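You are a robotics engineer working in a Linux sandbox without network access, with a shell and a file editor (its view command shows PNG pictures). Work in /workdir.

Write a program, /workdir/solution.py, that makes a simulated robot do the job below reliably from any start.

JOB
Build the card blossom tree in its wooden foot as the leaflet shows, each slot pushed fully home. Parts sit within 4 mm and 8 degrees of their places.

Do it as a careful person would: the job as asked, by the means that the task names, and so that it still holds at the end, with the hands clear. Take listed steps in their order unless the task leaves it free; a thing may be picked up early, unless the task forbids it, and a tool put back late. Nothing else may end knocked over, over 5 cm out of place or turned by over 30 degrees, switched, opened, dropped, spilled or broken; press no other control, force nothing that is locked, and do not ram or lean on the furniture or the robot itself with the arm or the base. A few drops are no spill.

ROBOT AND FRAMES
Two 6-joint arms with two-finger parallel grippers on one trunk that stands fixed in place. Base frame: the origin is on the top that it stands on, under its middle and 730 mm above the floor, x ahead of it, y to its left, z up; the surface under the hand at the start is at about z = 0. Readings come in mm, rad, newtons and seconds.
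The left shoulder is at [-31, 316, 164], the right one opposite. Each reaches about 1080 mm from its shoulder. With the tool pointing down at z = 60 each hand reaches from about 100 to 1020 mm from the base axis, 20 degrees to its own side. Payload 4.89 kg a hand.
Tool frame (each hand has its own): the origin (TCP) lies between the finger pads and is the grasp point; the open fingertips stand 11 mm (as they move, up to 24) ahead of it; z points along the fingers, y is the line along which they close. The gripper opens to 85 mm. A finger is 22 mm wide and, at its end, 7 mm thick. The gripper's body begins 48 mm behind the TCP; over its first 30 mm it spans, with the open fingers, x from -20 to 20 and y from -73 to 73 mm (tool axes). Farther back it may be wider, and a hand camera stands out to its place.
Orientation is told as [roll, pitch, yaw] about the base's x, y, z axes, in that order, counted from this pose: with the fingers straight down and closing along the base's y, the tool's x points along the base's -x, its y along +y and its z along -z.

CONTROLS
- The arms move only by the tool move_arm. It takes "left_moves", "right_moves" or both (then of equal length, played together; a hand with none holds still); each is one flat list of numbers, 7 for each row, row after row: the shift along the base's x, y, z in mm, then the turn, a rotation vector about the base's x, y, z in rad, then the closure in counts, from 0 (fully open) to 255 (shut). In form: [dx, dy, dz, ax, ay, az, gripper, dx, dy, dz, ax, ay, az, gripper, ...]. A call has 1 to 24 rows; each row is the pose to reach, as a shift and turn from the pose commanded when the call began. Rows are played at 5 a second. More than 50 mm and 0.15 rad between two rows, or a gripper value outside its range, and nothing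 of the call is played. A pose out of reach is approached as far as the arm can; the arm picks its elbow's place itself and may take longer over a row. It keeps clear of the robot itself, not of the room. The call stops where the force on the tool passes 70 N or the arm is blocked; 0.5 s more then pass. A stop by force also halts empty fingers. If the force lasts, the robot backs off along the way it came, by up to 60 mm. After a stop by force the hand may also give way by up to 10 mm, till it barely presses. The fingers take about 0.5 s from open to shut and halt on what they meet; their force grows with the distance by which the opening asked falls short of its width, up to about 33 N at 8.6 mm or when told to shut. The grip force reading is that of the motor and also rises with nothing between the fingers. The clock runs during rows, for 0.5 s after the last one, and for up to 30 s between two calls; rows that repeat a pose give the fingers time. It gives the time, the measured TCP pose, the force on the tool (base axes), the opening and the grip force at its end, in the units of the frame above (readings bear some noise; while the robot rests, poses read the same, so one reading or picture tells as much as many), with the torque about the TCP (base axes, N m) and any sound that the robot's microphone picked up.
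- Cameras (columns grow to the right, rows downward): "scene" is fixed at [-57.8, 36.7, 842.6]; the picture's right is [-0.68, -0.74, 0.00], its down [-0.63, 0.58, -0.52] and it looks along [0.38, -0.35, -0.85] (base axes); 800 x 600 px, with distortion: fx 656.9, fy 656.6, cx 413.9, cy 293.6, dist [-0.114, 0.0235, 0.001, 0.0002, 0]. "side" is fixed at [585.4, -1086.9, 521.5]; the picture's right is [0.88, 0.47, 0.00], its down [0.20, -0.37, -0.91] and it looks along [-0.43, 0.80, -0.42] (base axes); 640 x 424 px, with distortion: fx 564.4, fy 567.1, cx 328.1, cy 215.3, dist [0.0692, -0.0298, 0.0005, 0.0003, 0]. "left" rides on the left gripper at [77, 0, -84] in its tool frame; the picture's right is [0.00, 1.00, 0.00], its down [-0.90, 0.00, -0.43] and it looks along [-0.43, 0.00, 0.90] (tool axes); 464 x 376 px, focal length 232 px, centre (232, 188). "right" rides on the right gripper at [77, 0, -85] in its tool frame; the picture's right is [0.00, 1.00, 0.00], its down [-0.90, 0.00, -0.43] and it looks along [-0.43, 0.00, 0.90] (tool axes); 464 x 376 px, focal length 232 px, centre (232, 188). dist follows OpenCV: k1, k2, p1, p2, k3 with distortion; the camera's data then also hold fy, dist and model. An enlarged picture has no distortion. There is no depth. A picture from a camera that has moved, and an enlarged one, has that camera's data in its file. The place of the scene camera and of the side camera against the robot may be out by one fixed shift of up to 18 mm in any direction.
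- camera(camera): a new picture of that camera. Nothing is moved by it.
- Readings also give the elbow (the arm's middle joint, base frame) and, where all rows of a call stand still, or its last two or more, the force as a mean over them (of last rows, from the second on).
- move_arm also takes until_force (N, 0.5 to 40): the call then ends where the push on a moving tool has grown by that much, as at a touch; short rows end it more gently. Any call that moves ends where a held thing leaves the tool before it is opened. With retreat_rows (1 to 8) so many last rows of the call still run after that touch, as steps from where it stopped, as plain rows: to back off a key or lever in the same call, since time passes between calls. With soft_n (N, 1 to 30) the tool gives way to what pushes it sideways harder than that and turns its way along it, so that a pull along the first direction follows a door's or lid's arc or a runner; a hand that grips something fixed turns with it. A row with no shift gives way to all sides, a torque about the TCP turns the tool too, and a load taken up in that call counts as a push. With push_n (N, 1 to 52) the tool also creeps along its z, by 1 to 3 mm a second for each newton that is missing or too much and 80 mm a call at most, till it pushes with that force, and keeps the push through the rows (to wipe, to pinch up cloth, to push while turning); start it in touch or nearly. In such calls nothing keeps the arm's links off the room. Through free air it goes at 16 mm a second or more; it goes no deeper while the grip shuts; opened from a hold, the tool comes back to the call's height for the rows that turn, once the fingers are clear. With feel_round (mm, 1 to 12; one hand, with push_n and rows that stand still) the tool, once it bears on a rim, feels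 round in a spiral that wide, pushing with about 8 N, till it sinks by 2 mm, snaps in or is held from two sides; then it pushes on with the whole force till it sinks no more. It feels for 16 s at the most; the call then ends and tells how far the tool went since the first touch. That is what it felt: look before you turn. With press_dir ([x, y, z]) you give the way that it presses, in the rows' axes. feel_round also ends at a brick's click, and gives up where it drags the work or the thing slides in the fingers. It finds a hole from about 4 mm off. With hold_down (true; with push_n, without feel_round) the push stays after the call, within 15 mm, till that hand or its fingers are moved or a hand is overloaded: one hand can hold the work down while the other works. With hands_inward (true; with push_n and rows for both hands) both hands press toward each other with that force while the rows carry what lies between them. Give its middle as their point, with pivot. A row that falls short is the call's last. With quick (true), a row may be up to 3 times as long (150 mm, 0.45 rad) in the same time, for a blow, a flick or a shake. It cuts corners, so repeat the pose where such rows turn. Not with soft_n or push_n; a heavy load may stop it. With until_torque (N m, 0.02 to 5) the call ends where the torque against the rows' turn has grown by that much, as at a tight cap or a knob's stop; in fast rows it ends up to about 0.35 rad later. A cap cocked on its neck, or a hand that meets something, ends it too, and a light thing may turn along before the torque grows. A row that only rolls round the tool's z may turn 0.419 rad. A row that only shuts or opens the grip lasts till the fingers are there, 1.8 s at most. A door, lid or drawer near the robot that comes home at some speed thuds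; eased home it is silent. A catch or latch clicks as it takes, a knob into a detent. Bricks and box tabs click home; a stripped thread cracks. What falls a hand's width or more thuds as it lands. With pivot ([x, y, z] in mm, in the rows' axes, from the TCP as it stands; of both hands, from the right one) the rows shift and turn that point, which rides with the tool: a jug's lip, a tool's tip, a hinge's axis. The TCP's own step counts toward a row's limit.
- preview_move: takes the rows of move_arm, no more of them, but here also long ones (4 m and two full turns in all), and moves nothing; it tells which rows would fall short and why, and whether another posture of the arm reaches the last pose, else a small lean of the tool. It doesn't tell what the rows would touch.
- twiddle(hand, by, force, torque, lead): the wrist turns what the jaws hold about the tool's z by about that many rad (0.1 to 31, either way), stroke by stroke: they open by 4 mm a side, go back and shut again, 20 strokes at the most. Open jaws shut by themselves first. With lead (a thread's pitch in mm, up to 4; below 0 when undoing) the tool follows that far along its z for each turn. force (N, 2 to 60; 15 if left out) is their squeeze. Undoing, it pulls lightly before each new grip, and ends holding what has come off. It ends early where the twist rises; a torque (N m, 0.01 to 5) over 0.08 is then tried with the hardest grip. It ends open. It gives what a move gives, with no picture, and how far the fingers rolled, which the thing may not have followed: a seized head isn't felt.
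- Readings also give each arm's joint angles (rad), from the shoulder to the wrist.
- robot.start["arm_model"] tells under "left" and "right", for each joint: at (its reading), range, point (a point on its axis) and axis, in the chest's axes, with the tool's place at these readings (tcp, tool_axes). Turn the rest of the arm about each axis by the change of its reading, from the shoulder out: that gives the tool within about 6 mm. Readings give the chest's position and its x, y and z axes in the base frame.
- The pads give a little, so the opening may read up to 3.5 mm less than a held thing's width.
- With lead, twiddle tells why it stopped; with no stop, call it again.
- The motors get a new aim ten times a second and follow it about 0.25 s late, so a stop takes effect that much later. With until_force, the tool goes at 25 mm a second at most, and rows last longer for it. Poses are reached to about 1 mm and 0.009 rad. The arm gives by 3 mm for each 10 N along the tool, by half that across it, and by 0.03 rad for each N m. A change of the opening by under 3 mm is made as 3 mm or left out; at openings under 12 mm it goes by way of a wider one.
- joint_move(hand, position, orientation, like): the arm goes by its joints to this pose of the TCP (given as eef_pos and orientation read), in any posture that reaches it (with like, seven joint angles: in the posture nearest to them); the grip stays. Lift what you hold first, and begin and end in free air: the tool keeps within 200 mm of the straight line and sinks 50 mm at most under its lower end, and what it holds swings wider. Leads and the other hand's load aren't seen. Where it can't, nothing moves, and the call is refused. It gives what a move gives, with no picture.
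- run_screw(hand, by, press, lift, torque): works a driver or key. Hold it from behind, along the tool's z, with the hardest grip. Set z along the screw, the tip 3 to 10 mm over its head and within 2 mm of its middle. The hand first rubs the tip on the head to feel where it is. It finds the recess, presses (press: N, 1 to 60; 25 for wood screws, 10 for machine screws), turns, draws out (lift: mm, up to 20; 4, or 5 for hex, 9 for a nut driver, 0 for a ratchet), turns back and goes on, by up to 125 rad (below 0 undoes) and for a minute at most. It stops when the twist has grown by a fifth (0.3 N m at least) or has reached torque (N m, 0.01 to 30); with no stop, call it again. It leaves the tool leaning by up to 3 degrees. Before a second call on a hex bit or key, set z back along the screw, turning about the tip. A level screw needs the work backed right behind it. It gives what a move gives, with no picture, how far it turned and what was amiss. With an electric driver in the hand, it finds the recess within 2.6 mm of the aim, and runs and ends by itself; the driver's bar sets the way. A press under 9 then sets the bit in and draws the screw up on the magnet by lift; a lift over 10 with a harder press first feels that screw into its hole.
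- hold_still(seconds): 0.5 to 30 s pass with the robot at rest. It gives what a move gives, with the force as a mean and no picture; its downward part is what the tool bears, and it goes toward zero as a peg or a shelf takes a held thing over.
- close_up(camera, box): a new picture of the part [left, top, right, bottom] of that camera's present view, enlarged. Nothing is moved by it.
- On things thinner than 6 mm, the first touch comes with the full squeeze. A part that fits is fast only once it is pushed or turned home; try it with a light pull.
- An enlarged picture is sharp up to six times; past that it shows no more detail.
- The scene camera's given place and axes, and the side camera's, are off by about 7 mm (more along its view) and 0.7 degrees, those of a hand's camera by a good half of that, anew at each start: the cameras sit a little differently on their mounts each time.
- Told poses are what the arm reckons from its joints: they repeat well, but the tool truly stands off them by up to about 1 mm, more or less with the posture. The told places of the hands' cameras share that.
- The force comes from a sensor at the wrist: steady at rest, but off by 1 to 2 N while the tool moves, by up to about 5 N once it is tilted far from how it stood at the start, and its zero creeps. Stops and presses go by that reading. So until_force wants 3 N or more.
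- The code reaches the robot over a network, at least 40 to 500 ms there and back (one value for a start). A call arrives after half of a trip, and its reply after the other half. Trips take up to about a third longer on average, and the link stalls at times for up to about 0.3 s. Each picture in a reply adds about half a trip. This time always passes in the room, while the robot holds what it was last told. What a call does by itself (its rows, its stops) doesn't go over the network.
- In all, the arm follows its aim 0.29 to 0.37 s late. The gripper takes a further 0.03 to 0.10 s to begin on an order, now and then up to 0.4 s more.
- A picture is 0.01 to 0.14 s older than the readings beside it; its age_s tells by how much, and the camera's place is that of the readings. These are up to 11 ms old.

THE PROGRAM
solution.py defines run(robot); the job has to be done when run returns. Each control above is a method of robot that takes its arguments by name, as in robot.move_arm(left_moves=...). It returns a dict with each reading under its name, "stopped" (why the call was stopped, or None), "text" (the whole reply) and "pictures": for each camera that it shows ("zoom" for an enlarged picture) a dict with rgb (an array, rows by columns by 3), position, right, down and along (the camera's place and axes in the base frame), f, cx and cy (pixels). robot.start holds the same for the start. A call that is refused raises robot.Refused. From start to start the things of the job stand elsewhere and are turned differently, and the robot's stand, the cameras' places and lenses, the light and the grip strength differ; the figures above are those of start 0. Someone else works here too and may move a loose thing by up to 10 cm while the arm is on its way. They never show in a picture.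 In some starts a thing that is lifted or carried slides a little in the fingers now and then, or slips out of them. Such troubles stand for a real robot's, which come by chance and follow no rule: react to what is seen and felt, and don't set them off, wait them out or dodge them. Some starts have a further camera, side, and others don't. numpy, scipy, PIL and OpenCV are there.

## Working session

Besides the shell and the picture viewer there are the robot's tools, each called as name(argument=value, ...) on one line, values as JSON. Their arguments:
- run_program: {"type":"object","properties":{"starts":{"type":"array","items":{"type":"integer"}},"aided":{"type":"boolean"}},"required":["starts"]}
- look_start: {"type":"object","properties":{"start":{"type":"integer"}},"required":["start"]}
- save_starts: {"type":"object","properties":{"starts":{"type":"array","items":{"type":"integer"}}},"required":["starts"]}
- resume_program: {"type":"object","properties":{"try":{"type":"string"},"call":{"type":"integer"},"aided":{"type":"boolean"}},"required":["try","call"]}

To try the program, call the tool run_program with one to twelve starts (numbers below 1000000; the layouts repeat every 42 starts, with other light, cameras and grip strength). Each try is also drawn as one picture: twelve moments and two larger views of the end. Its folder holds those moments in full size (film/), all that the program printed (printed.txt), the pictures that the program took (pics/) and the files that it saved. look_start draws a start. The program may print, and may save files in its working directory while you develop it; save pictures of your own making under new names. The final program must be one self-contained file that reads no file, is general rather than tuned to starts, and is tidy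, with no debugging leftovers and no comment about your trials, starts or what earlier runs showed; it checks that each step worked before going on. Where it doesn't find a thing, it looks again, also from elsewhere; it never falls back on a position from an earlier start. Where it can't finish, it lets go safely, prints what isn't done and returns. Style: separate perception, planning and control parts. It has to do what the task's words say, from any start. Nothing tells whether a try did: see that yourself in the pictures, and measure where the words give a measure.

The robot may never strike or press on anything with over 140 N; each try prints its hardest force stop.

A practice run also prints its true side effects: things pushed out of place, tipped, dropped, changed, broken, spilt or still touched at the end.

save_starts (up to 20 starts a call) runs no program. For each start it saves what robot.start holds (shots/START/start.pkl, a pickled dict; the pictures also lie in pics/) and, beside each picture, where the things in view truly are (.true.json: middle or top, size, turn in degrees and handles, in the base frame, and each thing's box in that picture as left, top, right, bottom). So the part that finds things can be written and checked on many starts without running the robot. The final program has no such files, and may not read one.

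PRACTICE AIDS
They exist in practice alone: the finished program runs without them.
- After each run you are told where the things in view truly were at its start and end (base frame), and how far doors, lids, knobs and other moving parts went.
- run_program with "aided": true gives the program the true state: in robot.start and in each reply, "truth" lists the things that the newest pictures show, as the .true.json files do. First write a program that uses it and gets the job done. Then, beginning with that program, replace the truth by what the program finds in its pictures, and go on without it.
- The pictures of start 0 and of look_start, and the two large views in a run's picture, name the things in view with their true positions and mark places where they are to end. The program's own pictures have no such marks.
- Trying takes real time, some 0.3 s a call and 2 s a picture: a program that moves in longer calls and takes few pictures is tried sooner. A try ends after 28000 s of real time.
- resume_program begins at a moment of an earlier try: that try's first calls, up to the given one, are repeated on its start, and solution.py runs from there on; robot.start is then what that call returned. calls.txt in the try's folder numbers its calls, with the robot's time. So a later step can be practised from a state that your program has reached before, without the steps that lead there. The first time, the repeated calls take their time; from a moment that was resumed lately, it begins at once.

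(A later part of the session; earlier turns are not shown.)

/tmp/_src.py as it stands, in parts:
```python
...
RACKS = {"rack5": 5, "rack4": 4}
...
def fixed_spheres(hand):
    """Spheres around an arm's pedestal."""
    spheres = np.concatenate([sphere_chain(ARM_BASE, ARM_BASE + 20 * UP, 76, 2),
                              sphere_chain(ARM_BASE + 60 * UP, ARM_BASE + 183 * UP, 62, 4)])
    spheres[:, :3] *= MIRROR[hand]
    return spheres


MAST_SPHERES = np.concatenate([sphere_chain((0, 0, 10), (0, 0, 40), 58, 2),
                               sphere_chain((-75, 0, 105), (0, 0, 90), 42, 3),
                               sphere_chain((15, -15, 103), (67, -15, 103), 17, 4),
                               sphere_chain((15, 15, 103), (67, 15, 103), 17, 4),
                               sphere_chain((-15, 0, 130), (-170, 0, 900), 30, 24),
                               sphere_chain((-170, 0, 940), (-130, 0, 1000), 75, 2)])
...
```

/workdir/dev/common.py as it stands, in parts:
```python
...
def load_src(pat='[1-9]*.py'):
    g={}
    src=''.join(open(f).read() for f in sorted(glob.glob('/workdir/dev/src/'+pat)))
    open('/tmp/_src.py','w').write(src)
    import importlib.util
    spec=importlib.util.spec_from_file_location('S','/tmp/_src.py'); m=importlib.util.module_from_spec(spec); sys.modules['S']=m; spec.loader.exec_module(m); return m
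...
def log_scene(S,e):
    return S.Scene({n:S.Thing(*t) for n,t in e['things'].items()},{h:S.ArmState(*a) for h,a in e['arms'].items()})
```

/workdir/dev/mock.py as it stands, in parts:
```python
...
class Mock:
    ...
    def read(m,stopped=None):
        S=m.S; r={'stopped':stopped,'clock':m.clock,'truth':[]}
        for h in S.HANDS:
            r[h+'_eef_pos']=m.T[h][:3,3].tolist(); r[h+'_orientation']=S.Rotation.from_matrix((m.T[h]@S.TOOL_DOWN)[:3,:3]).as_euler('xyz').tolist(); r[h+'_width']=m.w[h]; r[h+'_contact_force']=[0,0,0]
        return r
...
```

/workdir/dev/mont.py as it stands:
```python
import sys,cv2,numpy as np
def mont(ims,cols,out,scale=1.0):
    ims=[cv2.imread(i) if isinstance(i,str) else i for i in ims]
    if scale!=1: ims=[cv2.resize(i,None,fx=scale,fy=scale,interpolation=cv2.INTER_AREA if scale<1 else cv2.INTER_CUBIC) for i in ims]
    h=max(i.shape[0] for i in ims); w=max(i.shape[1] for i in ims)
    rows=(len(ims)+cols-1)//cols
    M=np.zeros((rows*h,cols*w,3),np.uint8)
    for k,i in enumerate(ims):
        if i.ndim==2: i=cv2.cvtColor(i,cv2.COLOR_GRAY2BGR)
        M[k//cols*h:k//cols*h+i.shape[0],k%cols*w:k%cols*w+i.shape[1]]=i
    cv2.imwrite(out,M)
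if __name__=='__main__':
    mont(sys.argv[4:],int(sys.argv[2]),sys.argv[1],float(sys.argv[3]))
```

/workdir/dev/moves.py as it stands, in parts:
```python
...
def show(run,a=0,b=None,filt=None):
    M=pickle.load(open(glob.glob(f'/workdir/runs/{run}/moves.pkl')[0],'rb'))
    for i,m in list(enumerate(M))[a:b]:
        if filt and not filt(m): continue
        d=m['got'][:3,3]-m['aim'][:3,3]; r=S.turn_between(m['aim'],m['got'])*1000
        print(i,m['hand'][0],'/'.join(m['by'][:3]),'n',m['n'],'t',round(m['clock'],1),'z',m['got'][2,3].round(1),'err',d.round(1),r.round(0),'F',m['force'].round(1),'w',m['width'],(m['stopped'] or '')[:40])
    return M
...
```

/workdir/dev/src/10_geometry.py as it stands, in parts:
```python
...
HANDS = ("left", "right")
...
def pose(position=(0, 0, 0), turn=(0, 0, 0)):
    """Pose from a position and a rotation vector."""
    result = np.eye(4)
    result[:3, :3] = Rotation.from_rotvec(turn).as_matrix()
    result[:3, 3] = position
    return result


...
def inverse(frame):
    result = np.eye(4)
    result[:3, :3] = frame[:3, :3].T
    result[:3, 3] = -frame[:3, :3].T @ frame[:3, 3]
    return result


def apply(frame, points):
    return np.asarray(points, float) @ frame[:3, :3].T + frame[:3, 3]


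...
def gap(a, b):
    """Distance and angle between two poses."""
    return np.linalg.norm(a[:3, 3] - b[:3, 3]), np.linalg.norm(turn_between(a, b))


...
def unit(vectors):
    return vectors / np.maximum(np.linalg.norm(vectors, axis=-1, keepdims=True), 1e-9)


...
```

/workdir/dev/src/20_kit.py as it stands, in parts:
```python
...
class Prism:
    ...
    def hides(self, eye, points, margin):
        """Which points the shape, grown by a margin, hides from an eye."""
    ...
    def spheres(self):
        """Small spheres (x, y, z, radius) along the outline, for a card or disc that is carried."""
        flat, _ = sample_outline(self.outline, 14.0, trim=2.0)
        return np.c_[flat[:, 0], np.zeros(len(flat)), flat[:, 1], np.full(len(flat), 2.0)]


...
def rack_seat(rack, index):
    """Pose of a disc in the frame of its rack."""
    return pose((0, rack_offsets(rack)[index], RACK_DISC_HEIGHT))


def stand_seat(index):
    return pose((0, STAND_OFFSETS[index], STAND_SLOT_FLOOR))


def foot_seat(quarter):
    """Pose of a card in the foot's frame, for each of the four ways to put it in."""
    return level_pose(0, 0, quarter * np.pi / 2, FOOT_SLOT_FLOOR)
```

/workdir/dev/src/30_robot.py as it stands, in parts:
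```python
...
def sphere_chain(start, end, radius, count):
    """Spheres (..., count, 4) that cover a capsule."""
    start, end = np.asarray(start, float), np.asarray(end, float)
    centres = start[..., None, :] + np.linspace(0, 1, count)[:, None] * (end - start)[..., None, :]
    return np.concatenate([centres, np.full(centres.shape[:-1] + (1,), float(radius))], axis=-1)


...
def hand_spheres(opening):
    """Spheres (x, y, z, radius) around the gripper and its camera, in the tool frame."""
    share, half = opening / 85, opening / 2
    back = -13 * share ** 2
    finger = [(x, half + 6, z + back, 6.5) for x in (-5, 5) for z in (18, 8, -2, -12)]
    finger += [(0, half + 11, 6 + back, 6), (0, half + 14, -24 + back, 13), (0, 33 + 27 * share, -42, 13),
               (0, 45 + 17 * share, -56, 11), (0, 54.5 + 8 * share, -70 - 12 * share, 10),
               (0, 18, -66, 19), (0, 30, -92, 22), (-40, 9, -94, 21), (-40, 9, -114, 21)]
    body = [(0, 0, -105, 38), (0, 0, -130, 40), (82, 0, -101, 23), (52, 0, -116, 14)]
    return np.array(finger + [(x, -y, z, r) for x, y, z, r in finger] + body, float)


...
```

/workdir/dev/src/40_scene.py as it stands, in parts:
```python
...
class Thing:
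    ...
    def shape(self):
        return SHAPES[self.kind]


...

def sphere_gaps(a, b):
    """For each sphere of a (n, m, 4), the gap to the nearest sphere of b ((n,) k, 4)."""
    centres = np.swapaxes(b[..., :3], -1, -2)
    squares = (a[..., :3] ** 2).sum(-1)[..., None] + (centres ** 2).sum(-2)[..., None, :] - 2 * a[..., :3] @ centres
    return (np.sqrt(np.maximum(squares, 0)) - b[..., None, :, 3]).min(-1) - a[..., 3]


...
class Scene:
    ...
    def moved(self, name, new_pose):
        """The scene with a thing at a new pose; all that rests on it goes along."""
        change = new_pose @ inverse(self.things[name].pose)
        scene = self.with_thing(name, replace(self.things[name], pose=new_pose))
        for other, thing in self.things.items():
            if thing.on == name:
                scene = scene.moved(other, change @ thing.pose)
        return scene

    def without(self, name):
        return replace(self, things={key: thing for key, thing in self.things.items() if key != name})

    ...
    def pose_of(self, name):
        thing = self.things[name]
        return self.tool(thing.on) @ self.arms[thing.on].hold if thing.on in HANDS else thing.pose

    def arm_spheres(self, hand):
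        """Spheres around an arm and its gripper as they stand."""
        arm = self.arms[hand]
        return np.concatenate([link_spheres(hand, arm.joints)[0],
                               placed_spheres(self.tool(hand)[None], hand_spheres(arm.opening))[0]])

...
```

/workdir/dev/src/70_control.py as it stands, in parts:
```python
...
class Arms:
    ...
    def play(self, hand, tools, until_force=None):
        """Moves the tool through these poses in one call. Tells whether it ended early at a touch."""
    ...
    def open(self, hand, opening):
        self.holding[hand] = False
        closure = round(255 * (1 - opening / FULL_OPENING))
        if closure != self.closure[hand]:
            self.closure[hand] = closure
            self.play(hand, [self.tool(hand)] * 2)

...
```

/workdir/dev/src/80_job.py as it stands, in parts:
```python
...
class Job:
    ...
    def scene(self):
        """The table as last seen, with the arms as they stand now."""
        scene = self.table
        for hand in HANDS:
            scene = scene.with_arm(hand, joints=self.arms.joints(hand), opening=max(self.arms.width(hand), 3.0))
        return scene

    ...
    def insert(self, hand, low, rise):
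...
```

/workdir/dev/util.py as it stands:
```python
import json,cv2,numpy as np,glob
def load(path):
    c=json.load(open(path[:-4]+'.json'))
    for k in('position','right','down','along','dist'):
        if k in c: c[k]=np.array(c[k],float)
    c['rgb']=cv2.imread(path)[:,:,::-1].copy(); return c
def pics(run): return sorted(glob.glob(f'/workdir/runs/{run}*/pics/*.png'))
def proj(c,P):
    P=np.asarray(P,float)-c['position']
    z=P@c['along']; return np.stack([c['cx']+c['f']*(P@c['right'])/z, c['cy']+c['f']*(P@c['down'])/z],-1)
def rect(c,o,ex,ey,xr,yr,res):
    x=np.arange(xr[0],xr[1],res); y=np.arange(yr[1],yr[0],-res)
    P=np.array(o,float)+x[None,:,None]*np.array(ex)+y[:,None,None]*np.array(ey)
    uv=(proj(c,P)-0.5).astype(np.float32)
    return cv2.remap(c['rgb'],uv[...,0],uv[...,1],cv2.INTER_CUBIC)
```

```bash
cd /workdir; cat > dev/src/50_edges.py <<'EOF'


# ======================================================================================
# Perception: matching the edges of known shapes to pictures
# ======================================================================================

COLOUR_AXES = np.array([[1 / 3, 1 / 3, 1 / 3], [1.0, -1.0, 0.0], [0.4, 0.4, -0.8]], np.float32).T
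DIRECTIONS = 8
FIRM = 1e-4
CAMERA_SLACK = np.array([0.4, 0.4, 0.4, 0.0015, 0.0015, 0.0015])
MOUNT_ERROR = np.array([4.0, 4.0, 4.0, 0.008, 0.008, 0.008])
ON_TABLE = np.array([30.0, 30.0, FIRM, FIRM, FIRM, 0.3])
CARD_PLAY = np.array([0.5, 0.3, 0.1, 0.015, 0.002, 0.007])
DISC_PLAY = np.array([0.5, 0.5, 0.2, 0.02, 0.005, 0.01])
EDGE_NOISE = 1.2


class Picture:
    """A picture from a hand's camera, with the robot as it stood then."""

    def __init__(self, data, hand, scene):
        self.hand = hand
        self.told = np.eye(4)
        self.told[:3] = np.c_[data["right"], data["down"], data["along"], data["position"]]
        self.focal, self.centre = data["f"], np.array([data["cx"], data["cy"]]) - 0.5
        self.colours = cv2.GaussianBlur(np.log(data["rgb"].astype(np.float32) + 12) @ COLOUR_AXES, (0, 0), 0.7)
        self.size = np.array(self.colours.shape[1::-1])
        self.slopes = [cv2.Sobel(self.colours, -1, *order, scale=1 / 8) for order in ((1, 0), (0, 1))]
        self.grain = np.median(np.linalg.norm(np.dstack(self.slopes), axis=-1))
        robot = np.concatenate([MAST_SPHERES] + [np.r_[fixed_spheres(arm), scene.arm_spheres(arm)] for arm in HANDS])
        self.robot = robot[np.linalg.norm(robot[:, :3] - self.told[:3, 3], axis=1) > robot[:, 3] + 15]

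    def project(self, camera, points, tangents):
        """Pixels of edge points, the edges' directions there in pixels per mm, and the points' depths."""
        local, along = apply(inverse(camera), points), tangents @ camera[:3, :3]
        depth = np.maximum(local[..., 2:], 1.0)
        flat = local[..., :2] / depth
        return flat * self.focal + self.centre, (along[..., :2] - flat * along[..., 2:]) * self.focal / depth, depth

    def contains(self, pixels, border=3):
        return ((pixels > border) & (pixels < self.size - 1 - border)).all(-1)

    def unhidden(self, camera, things, name, points):
        """Which points of a thing neither the robot nor any thing hides."""
        eye = camera[:3, 3]
        clear = self.contains(self.project(camera, points, points)[0]) & ~spheres_hide(self.robot, eye, points)
        for other, thing in things.items():
            into = inverse(thing.pose)
            margin = -0.7 if other in (name, things[name].on) else 0.3
            clear[clear] = ~thing.shape.hides(apply(into, eye), apply(into, points[clear]), margin)
        return clear

    def visible_edges(self, camera, things, name):
        """Which edge points of a thing should show."""
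        thing = things[name]
        edges = thing.shape.edges
        facing = (edges.faces * unit(apply(inverse(thing.pose), camera[:3, 3]) - edges.points)[:, None]).sum(-1)
        shown = (facing.max(1) > 0.04) & (edges.creases | (facing.min(1) <= 0.04))
        shown[shown] = self.unhidden(camera, things, name, apply(thing.pose, edges.points[shown]))
        return shown

    def edge_offsets(self, pixels, normals, spreads):
        """How far along its normal each expected edge is found, and how sure that is (0 to 1)."""
        reach = int(min(2.5 * spreads.max(), 30)) + 2
        steps = np.arange(-reach, reach + 1)
        tangents = normals @ np.array([[0, 1], [-1, 0]])
        lines = pixels[:, None] + steps[:, None] * normals[:, None]
        taps = [(lines + shift * tangents[:, None]).astype(np.float32) for shift in (-1.5, 0, 1.5)]
        slopes = np.stack([sum(cv2.remap(slope, tap, None, cv2.INTER_LINEAR) for tap in taps) / 3
                           for slope in self.slopes], axis=-1)
        across, along = (np.linalg.norm((slopes * way[:, None, None]).sum(-1), axis=-1) for way in (normals, tangents))
        before, middle, behind = across[:, :-2], across[:, 1:-1], across[:, 2:]
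        peaks = (middle > before) & (middle >= behind) & (middle > 1.5 * along[:, 1:-1])
        offsets = steps[1:-1] + peaks * 0.5 * (behind - before) / np.maximum(2 * middle - before - behind, 1e-9)
        strengths = peaks * middle ** 4 / (middle ** 4 + (2 * self.grain) ** 4)
        masses = strengths * np.exp(-0.5 * (offsets / spreads[:, None]) ** 2)
        total = masses.sum(1)
        return (masses * offsets).sum(1) / np.maximum(total, 1e-9), total / (total + 0.25)

    @functools.cached_property
    def directed_edges(self):
        """For each of several directions, a map of the edges that run that way."""
        x, y = self.slopes
        doubled = cv2.GaussianBlur(np.dstack([(y * y - x * x).sum(-1), -2 * (x * y).sum(-1)]), (0, 0), 1.0)
        power = np.linalg.norm(doubled, axis=-1)
        angles = 2 * np.pi * np.arange(DIRECTIONS) / DIRECTIONS
        aligned = np.maximum(unit(doubled) @ np.array([np.cos(angles), np.sin(angles)], np.float32), 0) ** 2
        return aligned * (power / (power + (3 * self.grain) ** 2))[..., None]

    def votes(self, camera, points, tangents, tolerance):
        """For each set of edge points (n, m, 3), how well the picture's edges agree within a tolerance in mm."""
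        radius = round(tolerance * self.focal / max(camera[2, 3], 150))
        near = cv2.dilate(self.directed_edges, cv2.getStructuringElement(cv2.MORPH_ELLIPSE, (2 * radius + 1,) * 2))
        near -= near.mean(-1, keepdims=True)
        pixels, runs, _ = self.project(camera, points, tangents)
        columns, rows = np.moveaxis(np.clip(pixels + 0.5, 0, self.size - 1).astype(int), -1, 0)
        directions = np.round(np.arctan2(runs[..., 1], runs[..., 0]) * DIRECTIONS / np.pi).astype(int) % DIRECTIONS
        return (near[rows, columns, directions] * self.contains(pixels)).mean(-1)


def spheres_hide(spheres, eye, points):
    rays, centres = points - eye, spheres[:, :3] - eye
    lengths = np.linalg.norm(rays, axis=1, keepdims=True)
    ahead = rays / lengths @ centres.T
    nearest = np.clip(ahead, 0, lengths)
    return ((centres ** 2).sum(1) - 2 * nearest * ahead + nearest ** 2 < spheres[:, 3] ** 2).any(1)


def twist_of(frame):
    return np.r_[frame[:3, 3], Rotation.from_matrix(frame[:3, :3]).as_rotvec()]


def twist_rows(frame, points, pulls):
    """How edge offsets change as a frame shifts along its own axes and turns about them."""
    pulls = pulls @ frame[:3, :3]
    return np.c_[pulls, np.cross(apply(inverse(frame), points), pulls)]


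def play_of(thing):
    """How far a thing may stand off its due pose, along and about its own axes."""
    return ON_TABLE if thing.on is None else DISC_PLAY if thing.kind == "disc" else CARD_PLAY


class Fit:
    """Adjusts the poses of things, and the mount of the camera, until their edges lie on those in pictures.

    play tells for each thing to be adjusted how far it may stand off its due pose. Afterwards,
    support tells for each of them the share of its edges that were found, and shown how many
    edge points should have been visible.
    """

    def __init__(self, things, play, pictures, mount, mount_play=np.full(6, FIRM)):
        self.things, self.play, self.pictures = dict(things), play, pictures
        self.first_poses = {name: things[name].pose for name in play}
        self.first_mount = self.mount = mount
        self.mount_play = mount_play
        self.slack = [np.eye(4)] * len(pictures)
        self.support, self.shown = {}, {}

    def camera(self, index):
        return self.pictures[index].told @ self.mount @ self.slack[index]

    def run(self, spreads):
        """Fits from coarse to fine; each spread tells in mm how far off an edge is expected."""
        for spread in spreads:
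            shown = [{name: picture.visible_edges(self.camera(index), self.things, name) for name in self.play}
                     for index, picture in enumerate(self.pictures)]
            for _ in range(3):
                self.improve(shown, spread)
        return self

    def carriers(self, name):
        """A thing and those beneath it, as far as they are being adjusted."""
        return [name] + self.carriers(self.things[name].on) if name in self.play else []

    def deviations(self):
        """How far each thing, each picture's camera and the mount stand off their due poses, and how far they may."""
        offsets = []
        for name in self.play:
            thing = self.things[name]
            due = self.things[thing.on].pose @ thing.seat if thing.on in self.things else self.first_poses[name]
            offsets.append(inverse(due) @ thing.pose)
        offsets += self.slack + [inverse(self.first_mount) @ self.mount]
        allowed = [*self.play.values()] + [CAMERA_SLACK] * len(self.slack) + [self.mount_play]
        return np.concatenate([twist_of(offset) for offset in offsets]), np.concatenate(allowed)

    def measure(self, index, shown, spread):
        """For the edge points in a picture: their things, their offsets, their weights and the rows of the fit."""
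        picture, camera, names = self.pictures[index], self.camera(index), list(self.play)
        owners = np.repeat(np.arange(len(names)), [shown[name].sum() for name in names])
        things = [(self.things[name].pose, self.things[name].shape.edges, shown[name]) for name in names]
        points = np.concatenate([apply(frame, edges.points[chosen]) for frame, edges, chosen in things])
        tangents = np.concatenate([edges.tangents[chosen] @ frame[:3, :3].T for frame, edges, chosen in things])
        pixels, runs, depth = picture.project(camera, points, tangents)
        normals, scales = unit(runs[:, ::-1] * (1, -1)), picture.focal / depth
        offsets, sureness = picture.edge_offsets(pixels, normals, np.maximum(spread * scales[:, 0], 0.8))
        pulls = scales * np.c_[normals, -(normals * (pixels - picture.centre)).sum(1) / picture.focal] @ camera[:3, :3].T
        rows = np.zeros((len(points), len(names) + len(self.pictures) + 1, 6))
        rows[:, -1] = rows[:, len(names) + index] = -twist_rows(camera, points, pulls)
        for number, name in enumerate(names):
            own = owners == number
            for carrier in self.carriers(name):
                rows[own, names.index(carrier)] = twist_rows(self.things[carrier].pose, points[own], pulls[own])
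        return owners, offsets, sureness, np.minimum(np.linalg.norm(runs, axis=1), 1), rows.reshape(len(points), -1)

    def improve(self, shown, spread):
        """One step of weighted least squares."""
        deviations, allowed = self.deviations()
        matrix, vector = np.diag(allowed ** -2.0), -deviations / allowed ** 2
        found, expected = np.zeros((2, len(self.play)))
        for index, chosen in enumerate(shown):
            if any(mask.any() for mask in chosen.values()):
                owners, offsets, sureness, lengths, rows = self.measure(index, chosen, spread)
                weighted = rows.T * (sureness * lengths / EDGE_NOISE ** 2)
                matrix, vector = matrix + weighted @ rows, vector + weighted @ offsets
                found += np.bincount(owners, sureness * lengths, len(found))
                expected += np.bincount(owners, lengths, len(found))
        self.support, self.shown = dict(zip(self.play, found / (expected + 1))), dict(zip(self.play, expected))
        twists = allowed * np.linalg.solve(matrix * np.outer(allowed, allowed), vector * allowed)
        changes = [pose(twist[:3], twist[3:]) for twist in twists.reshape(-1, 6)]
        for name, change in zip(self.play, changes):
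            self.things = moved_things(self.things, name, self.things[name].pose @ change)
        self.slack = [slack @ change for slack, change in zip(self.slack, changes[len(self.play):])]
        self.mount = self.mount @ changes[-1]


def telling_edges(things, names, count=120):
    """Some edge points of these things that show from above, and their directions, in the first one's frame."""
    points, tangents = [], []
    for name in names:
        edges, frame = things[name].shape.edges, inverse(things[names[0]].pose) @ things[name].pose
        placed = apply(frame, edges.points)
        chosen = edges.creases & (placed[:, 2] > 2 * things[names[0]].shape.half[2] - 1)
        chosen |= (name == "leaflet") & (edges.faces[..., 0].min(1) < -0.5)
        points.append(placed[chosen][::1 if name == names[0] else 3])
        tangents.append((edges.tangents[chosen] @ frame[:3, :3].T)[::1 if name == names[0] else 3])
    points, tangents = np.concatenate(points), np.concatenate(tangents)
    kept = np.random.default_rng(0).permutation(len(points))[:count]
    return points[kept].astype(np.float32), tangents[kept].astype(np.float32)


def likely_places(pictures, mount, edges, low, high, count):
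    """The best distinct places (x, y, yaw) between two bounds for a thing with these edges."""
    step = np.array([12.0, 12.0, 0.13])
    places = np.stack(np.meshgrid(*map(np.arange, low, high, step)), axis=-1).reshape(-1, 3)
    neighbours = np.array(list(itertools.product((-1, 0, 1), repeat=3)))
    for level in range(4):
        scores = np.concatenate([place_scores(pictures, mount, edges, batch, 0.6 * step[0] + 1.5)
                                 for batch in np.array_split(places, len(places) // 12000 + 1)])
        best = distinct(places[np.argsort(-scores)], 1.2 * step if level < 3 else (25, 25, 0.4), 300 >> level)
        step = step / 2
        places = (best[:, None] + neighbours * step).reshape(-1, 3)
    return best[:count]


def place_scores(pictures, mount, edges, places, tolerance):
    turns = np.swapaxes(Rotation.from_euler("z", places[:, 2:]).as_matrix(), 1, 2).astype(np.float32)
    points = edges[0] @ turns + (places * (1, 1, 0)).astype(np.float32)[:, None]
    return sum(picture.votes(picture.told @ mount, points, edges[1] @ turns, tolerance) for picture in pictures)


def distinct(places, spacing, count):
    """The first places of a list that do not lie within a spacing of an earlier one."""
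    kept = []
    places = places[:40 * count]
    while len(places) and len(kept) < count:
        kept.append(places[0])
        places = places[(np.abs(places - places[0]) > spacing).any(1)]
    return np.array(kept)
EOF
python - <<'EOF'
p='/workdir/dev/src/40_scene.py'; s=open(p).read()
old=s[s.index('        change = new_pose @ inverse(self.things[name].pose)'):s.index('    def without(self')]
s=s.replace(old,'        return replace(self, things=moved_things(self.things, name, new_pose))\n\n')
s=s.replace('''        """The scene with a thing at a new pose; all that rests on it goes along."""\n''','')
s=s.replace('''def sphere_gaps(a, b):''','''def moved_things(things, name, new_pose):
    """The things with one of them at a new pose; all that rests on it goes along."""
    change = new_pose @ inverse(things[name].pose)
    things = {**things, name: replace(things[name], pose=new_pose)}
    for other in [other for other, thing in things.items() if thing.on == name]:
        things = moved_things(things, other, change @ things[other].pose)
    return things


def sphere_gaps(a, b):''')
open(p,'w').write(s)
EOF
cat > dev/vis.py <<'EOF'
import sys; sys.path.insert(0,'/workdir/dev')
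from common import *
from util import load,pics
from mont import mont
import numpy as np,cv2
np.set_printoptions(precision=2,suppress=True,linewidth=200)
S=load_src('[1-5]*.py')
def with_seats(sc):
    T=dict(sc.things)
    for n,t in T.items():
        if t.on in T and t.seat is None:
            rel=S.inverse(T[t.on].pose)@t.pose
            if t.on in S.RACKS: c=[S.rack_seat(t.on,i) for i in range(S.RACKS[t.on])]
            elif t.on=='stand': c=[S.stand_seat(i) for i in(0,1)]
            elif t.on=='foot': c=[S.foot_seat(i) for i in range(4)]
            else: c=[rel]
            T[n]=S.replace(t,seat=min(c,key=lambda m:S.gap(m,rel)[0]+30*S.gap(m,rel)[1]))
        if t.on in S.HANDS: T[n]=S.replace(t,pose=sc.pose_of(n))
    return S.replace(sc,things=T)
def dataset(run):
    L=pickle.load(open(f'/workdir/runs/{run}/log.pkl','rb')); P=[p for p in pics(run+'/') if '/000_' not in p] or [p for p in sorted(glob.glob(f'/workdir/runs/{run}/pics/*.png')) if '/000_' not in p]
    out=[]
    for e,p in zip(L,P):
        sc=with_seats(log_scene(S,e)); c=load(p); pic=S.Picture(c,e['hand'],sc); pic.rgb=c['rgb']; pic.path=p
        out.append((e,sc,pic))
    return out
def overlay(pic,camera,things,names=None,scale=2,spread=0.8):
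    im=cv2.resize(pic.rgb[:,:,::-1],None,fx=scale,fy=scale,interpolation=cv2.INTER_CUBIC)
    for n in names or things:
        t=things[n]; m=pic.visible_edges(camera,things,n)
        if not m.any(): continue
        P=S.apply(t.pose,t.shape.edges.points[m]); T=t.shape.edges.tangents[m]@t.pose[:3,:3].T
        px,runs,d=pic.project(camera,P,T); nr=S.unit(runs[:,::-1]*(1,-1)); off,su=pic.edge_offsets(px,nr,np.full(len(px),spread))
        for p,s in zip(px,su):
            cv2.circle(im,tuple(np.round(((p+0.5)*scale-0.5)*16).astype(int).tolist()),int(8*scale),(0,255,0) if s>0.5 else (0,0,255),-1,cv2.LINE_AA,4)
    return im
EOF
cat > dev/t_cal.py <<'EOF'
from vis import *
run=sys.argv[1]; D=dataset(run)
things=next(sc for e,sc,p in D if sc.things).things
first=next(i for i,(e,_,_) in enumerate(D) if e['root'])
for hand in S.HANDS:
    P=[p for e,sc,p in D[:first] if e['hand']==hand]
    if not P: continue
    t=time.time()
    f=S.Fit(things,{n:S.play_of(t) for n,t in things.items()},P,np.eye(4),S.MOUNT_ERROR).run((6,4,2.5,1.5,0.8,0.4))
    print(hand,len(P),'time',round(time.time()-t,1),S.twist_of(f.mount)*[1,1,1,1e3,1e3,1e3],{n:round(v,2) for n,v in f.support.items()})
    for n in S.ROOTS+S.CARDS: print('  ',n,S.twist_of(S.inverse(things[n].pose)@f.things[n].pose)*[1,1,1,1e3,1e3,1e3])
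    print(np.array([S.twist_of(s) for s in f.slack]).std(0)*[1,1,1,1e3,1e3,1e3])
    if hand=='left': mont([overlay(P[i],f.camera(i),f.things) for i in (1,3,7,8)],2,'/tmp/a.png')
EOF
cd dev; export OMP_NUM_THREADS=1 OPENBLAS_NUM_THREADS=1; python t_cal.py 018_start27
```

```text
left 14 time 6.3 [ 2.44 -1.46 -1.74  2.57  0.95  4.7 ] {'foot': np.float64(0.75), 'stand': np.float64(0.7), 'short': np.float64(0.58), 'tall': np.float64(0.56), 'rack5': np.float64(0.68), 'rack5.0': np.float64(0.68), 'rack5.1': np.float64(0.61), 'rack5.2': np.float64(0.7), 'rack5.3': np.float64(0.69), 'rack5.4': np.float64(0.66), 'rack4': np.float64(0.7), 'rack4.0': np.float64(0.65), 'rack4.1': np.float64(0.63), 'rack4.2': np.float64(0.57), 'rack4.3': np.float64(0.55), 'leaflet': np.float64(0.59)}
   foot [-0.71  0.51 -0.    0.    0.   -2.72]
   stand [ 0.64 -0.02 -0.   -0.   -0.   -0.02]
   rack5 [ 0.37 -0.01  0.   -0.01  0.    5.39]
   rack4 [-0.42 -0.17  0.    0.    0.   -0.33]
   leaflet [  3.08  -2.25   0.    -0.01   0.   -12.32]
   short [  0.78   0.13   0.02 -19.54   0.14  -0.2 ]
   tall [  0.87  -0.04  -0.01 -16.31  -0.19  -0.25]
[0.06 0.09 0.15 0.42 0.3  0.55]
right 5 time 2.0 [ 2.64 -5.38 -0.38  1.17 -4.13 -2.71] {'foot': np.float64(0.75), 'stand': np.float64(0.74), 'short': np.float64(0.65), 'tall': np.float64(0.61), 'rack5': np.float64(0.73), 'rack5.0': np.float64(0.6), 'rack5.1': np.float64(0.52), 'rack5.2': np.float64(0.64), 'rack5.3': np.float64(0.69), 'rack5.4': np.float64(0.7), 'rack4': np.float64(0.67), 'rack4.0': np.float64(0.65), 'rack4.1': np.float64(0.65), 'rack4.2': np.float64(0.53), 'rack4.3': np.float64(0.36), 'leaflet': np.float64(0.65)}
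   foot [-0.02  0.32  0.   -0.   -0.   -1.95]
   stand [ 0.27 -0.52 -0.   -0.    0.    0.84]
   rack5 [ 0.48 -0.95  0.   -0.    0.    6.92]
   rack4 [-0.83 -1.38 -0.    0.    0.   -0.2 ]
   leaflet [ 1.41 -0.95  0.   -0.    0.   -5.51]
   short [  0.36  -0.38   0.01 -24.14   0.16   2.32]
   tall [  0.11  -0.54  -0.   -15.01  -0.02  -3.87]
[0.08 0.07 0.11 0.06 0.23 0.8 ]
```

View /tmp/a.png

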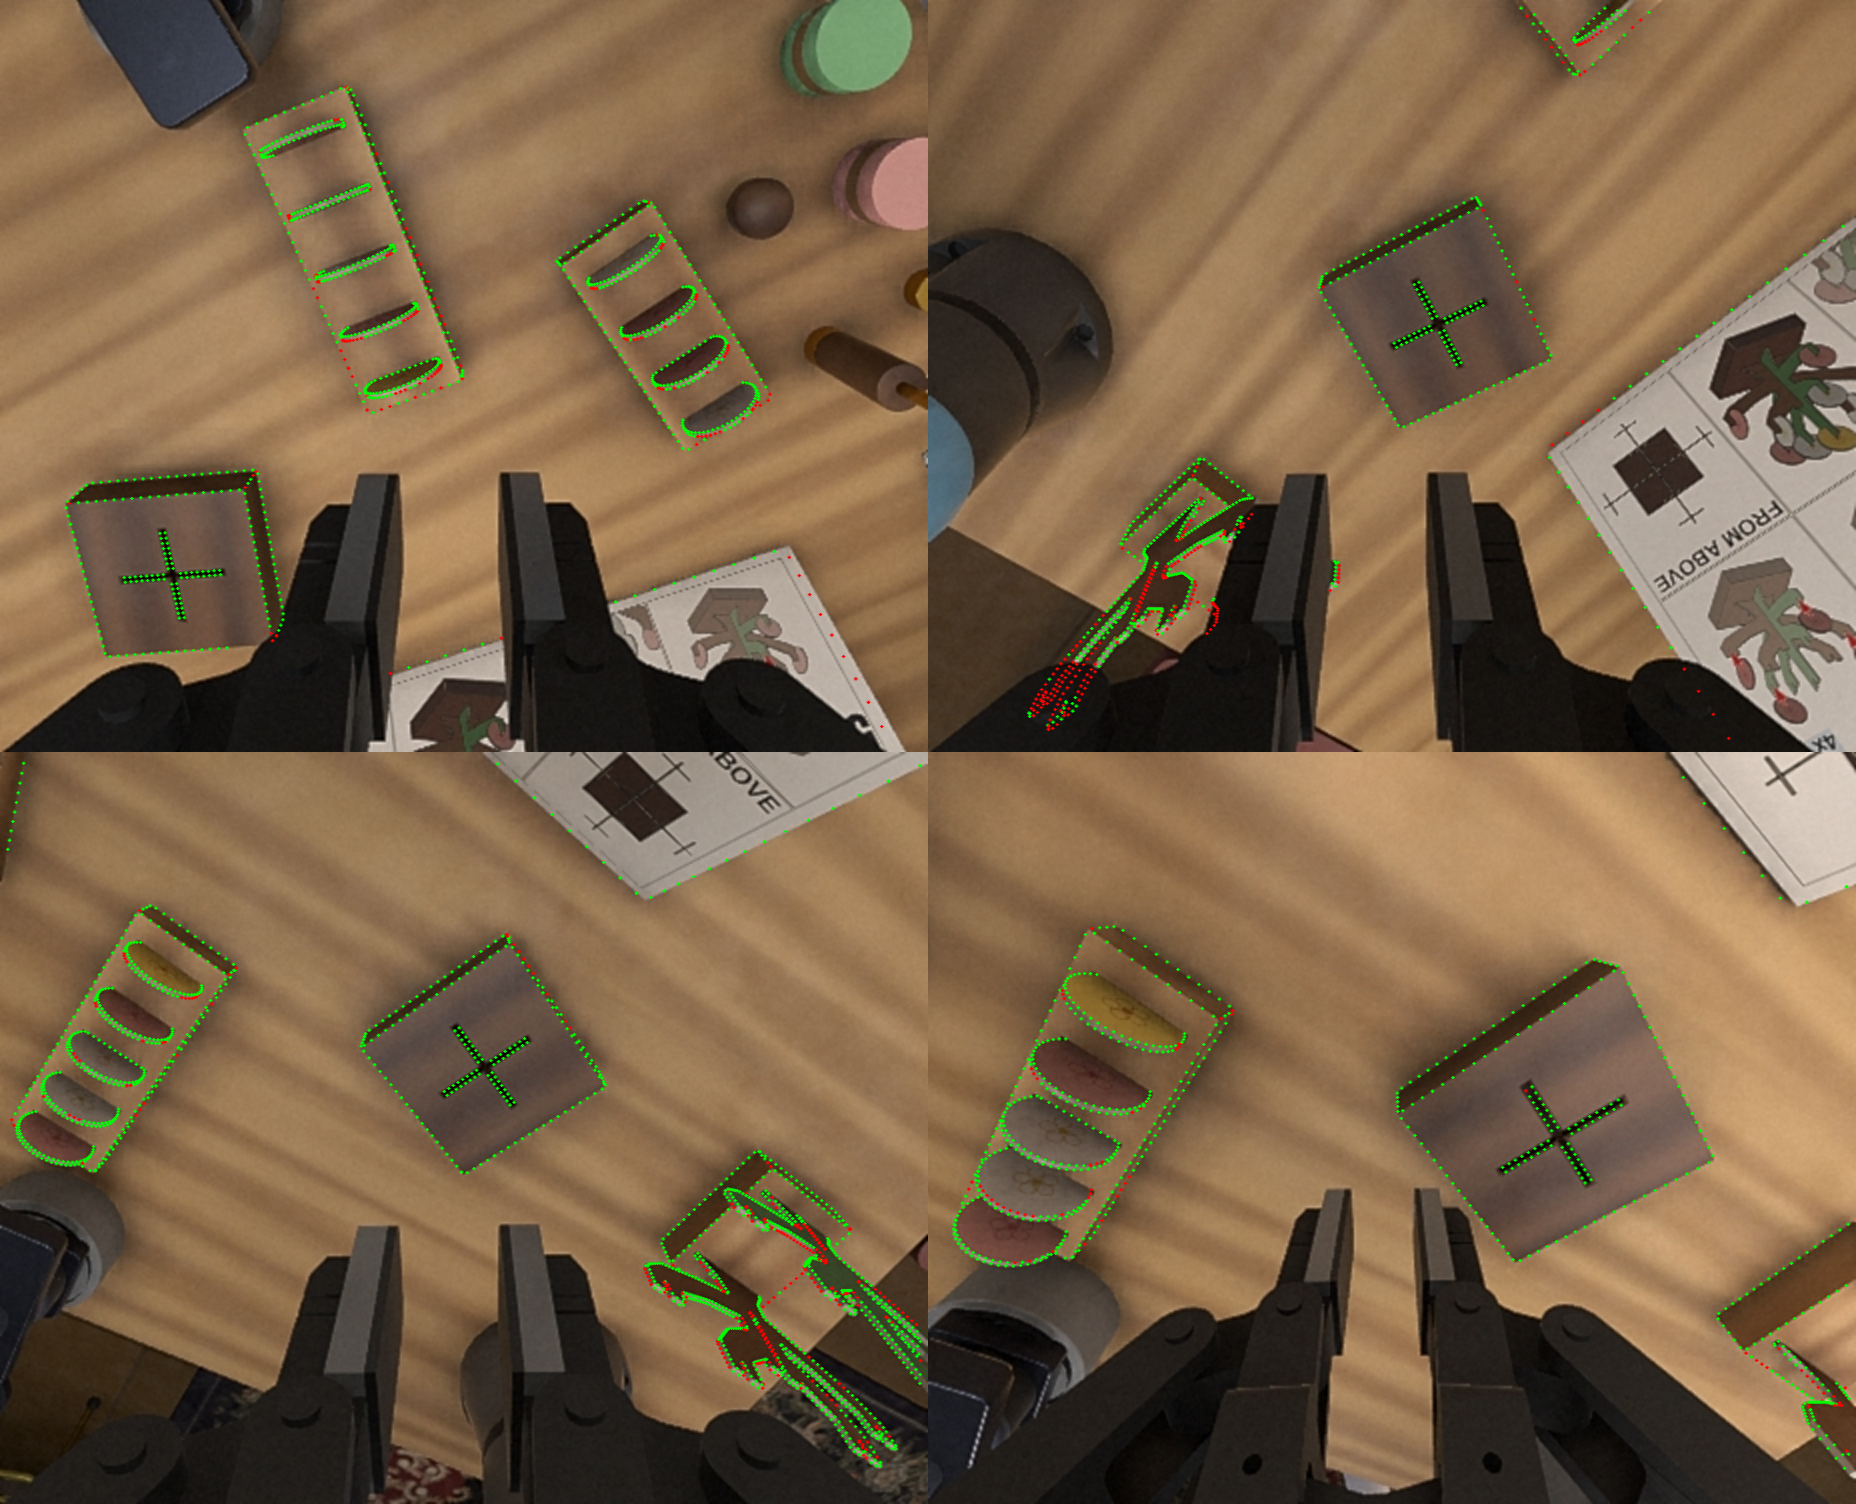

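```bash
cd /workdir/dev; cat > t_mask.py <<'EOF'
from vis import *
D=dataset('018_start27')
ims=[]
for i in (8,27):
    e,sc,p=D[i]; cam=p.told@S.pose([2.44,-1.46,-1.74],np.array([2.57,0.95,4.7])/1e3)
    u,v=np.meshgrid(np.arange(464),np.arange(376)); rays=np.dstack([(u-p.centre[0])/p.focal,(v-p.centre[1])/p.focal,np.ones_like(u)]).reshape(-1,3)
    P=S.apply(cam,rays*200); m=np.concatenate([S.spheres_hide(p.robot,cam[:3,3],c) for c in np.array_split(P,20)]).reshape(376,464)
    im=np.clip(p.rgb[:,:,::-1].astype(float)**0.6*9.2,0,255); im[m,2]+=50; ims.append(np.clip(im,0,255).astype(np.uint8)); print(sc.arms[e['hand']].opening)
mont(ims,2,'/tmp/a.png',2)
EOF
python t_mask.py
```

```text
17.2
3.0
```

View /tmp/a.png

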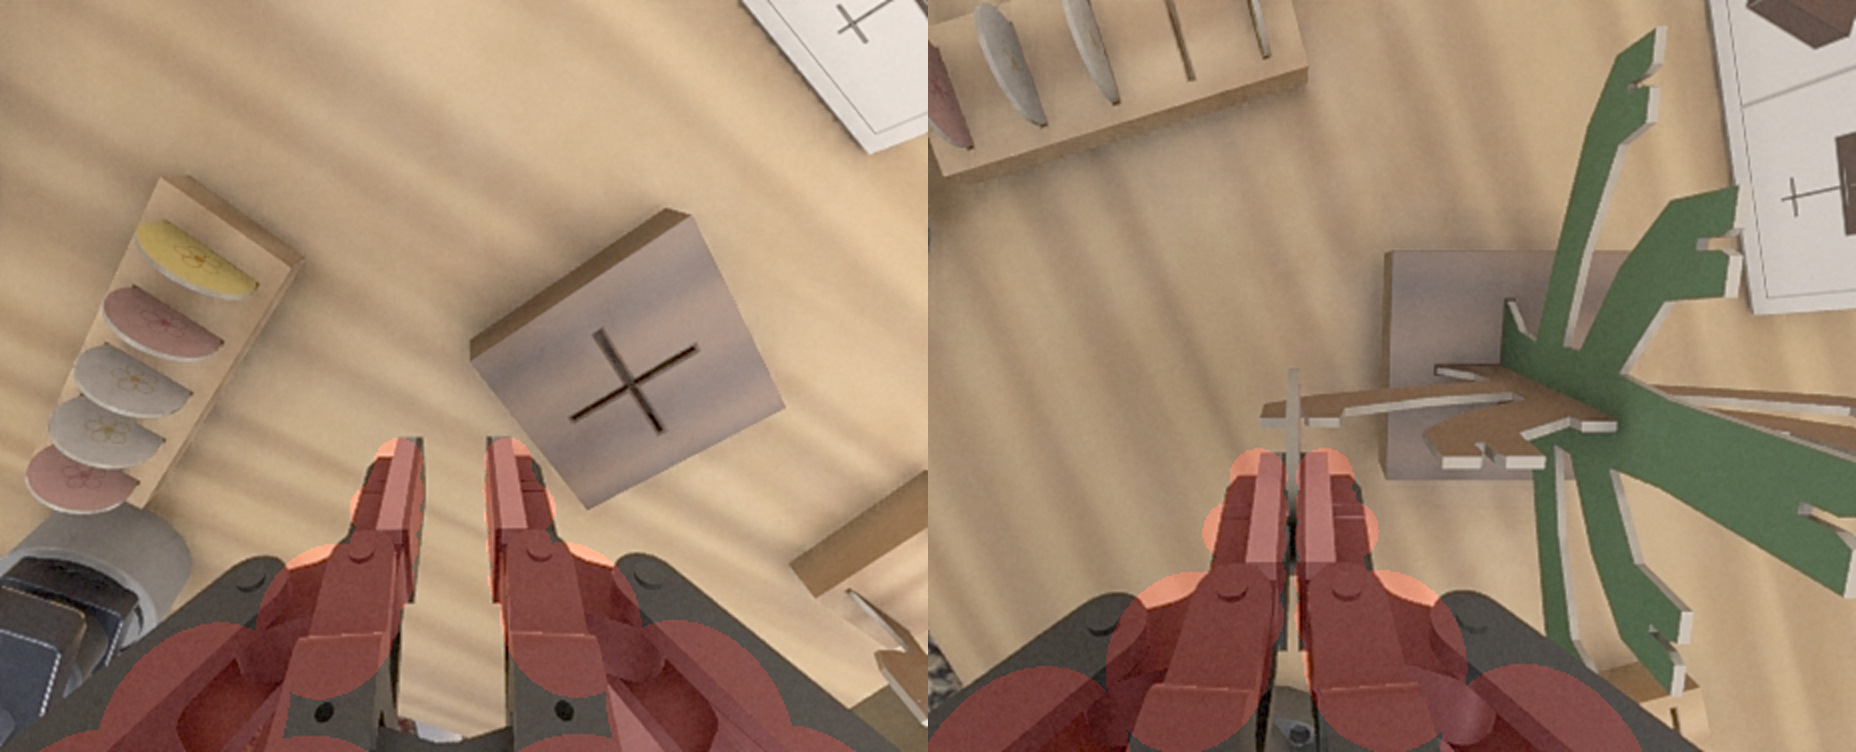

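```bash
cd /workdir/dev; python - <<'EOF'
p='/workdir/dev/src/30_robot.py'; s=open(p).read()
a=s.index('    finger += [(0, half + 11'); b=s.index('    body = [')
s=s[:a]+'''    finger += [(0, half + 11, 6 + back, 6), (0, half + 12, -24 + back, 13),
               (0, 18, -66, 19), (0, 30, -92, 22), (-40, 9, -94, 21), (-40, 9, -114, 21)]
    finger += list(sphere_chain((0, half + 25, -26 + back), (0, 54.5 + 8 * share, -70 - 12 * share), 12, 5))
'''+s[b:]
open(p,'w').write(s)
EOF
python t_mask.py
```

```text
17.2
3.0
```

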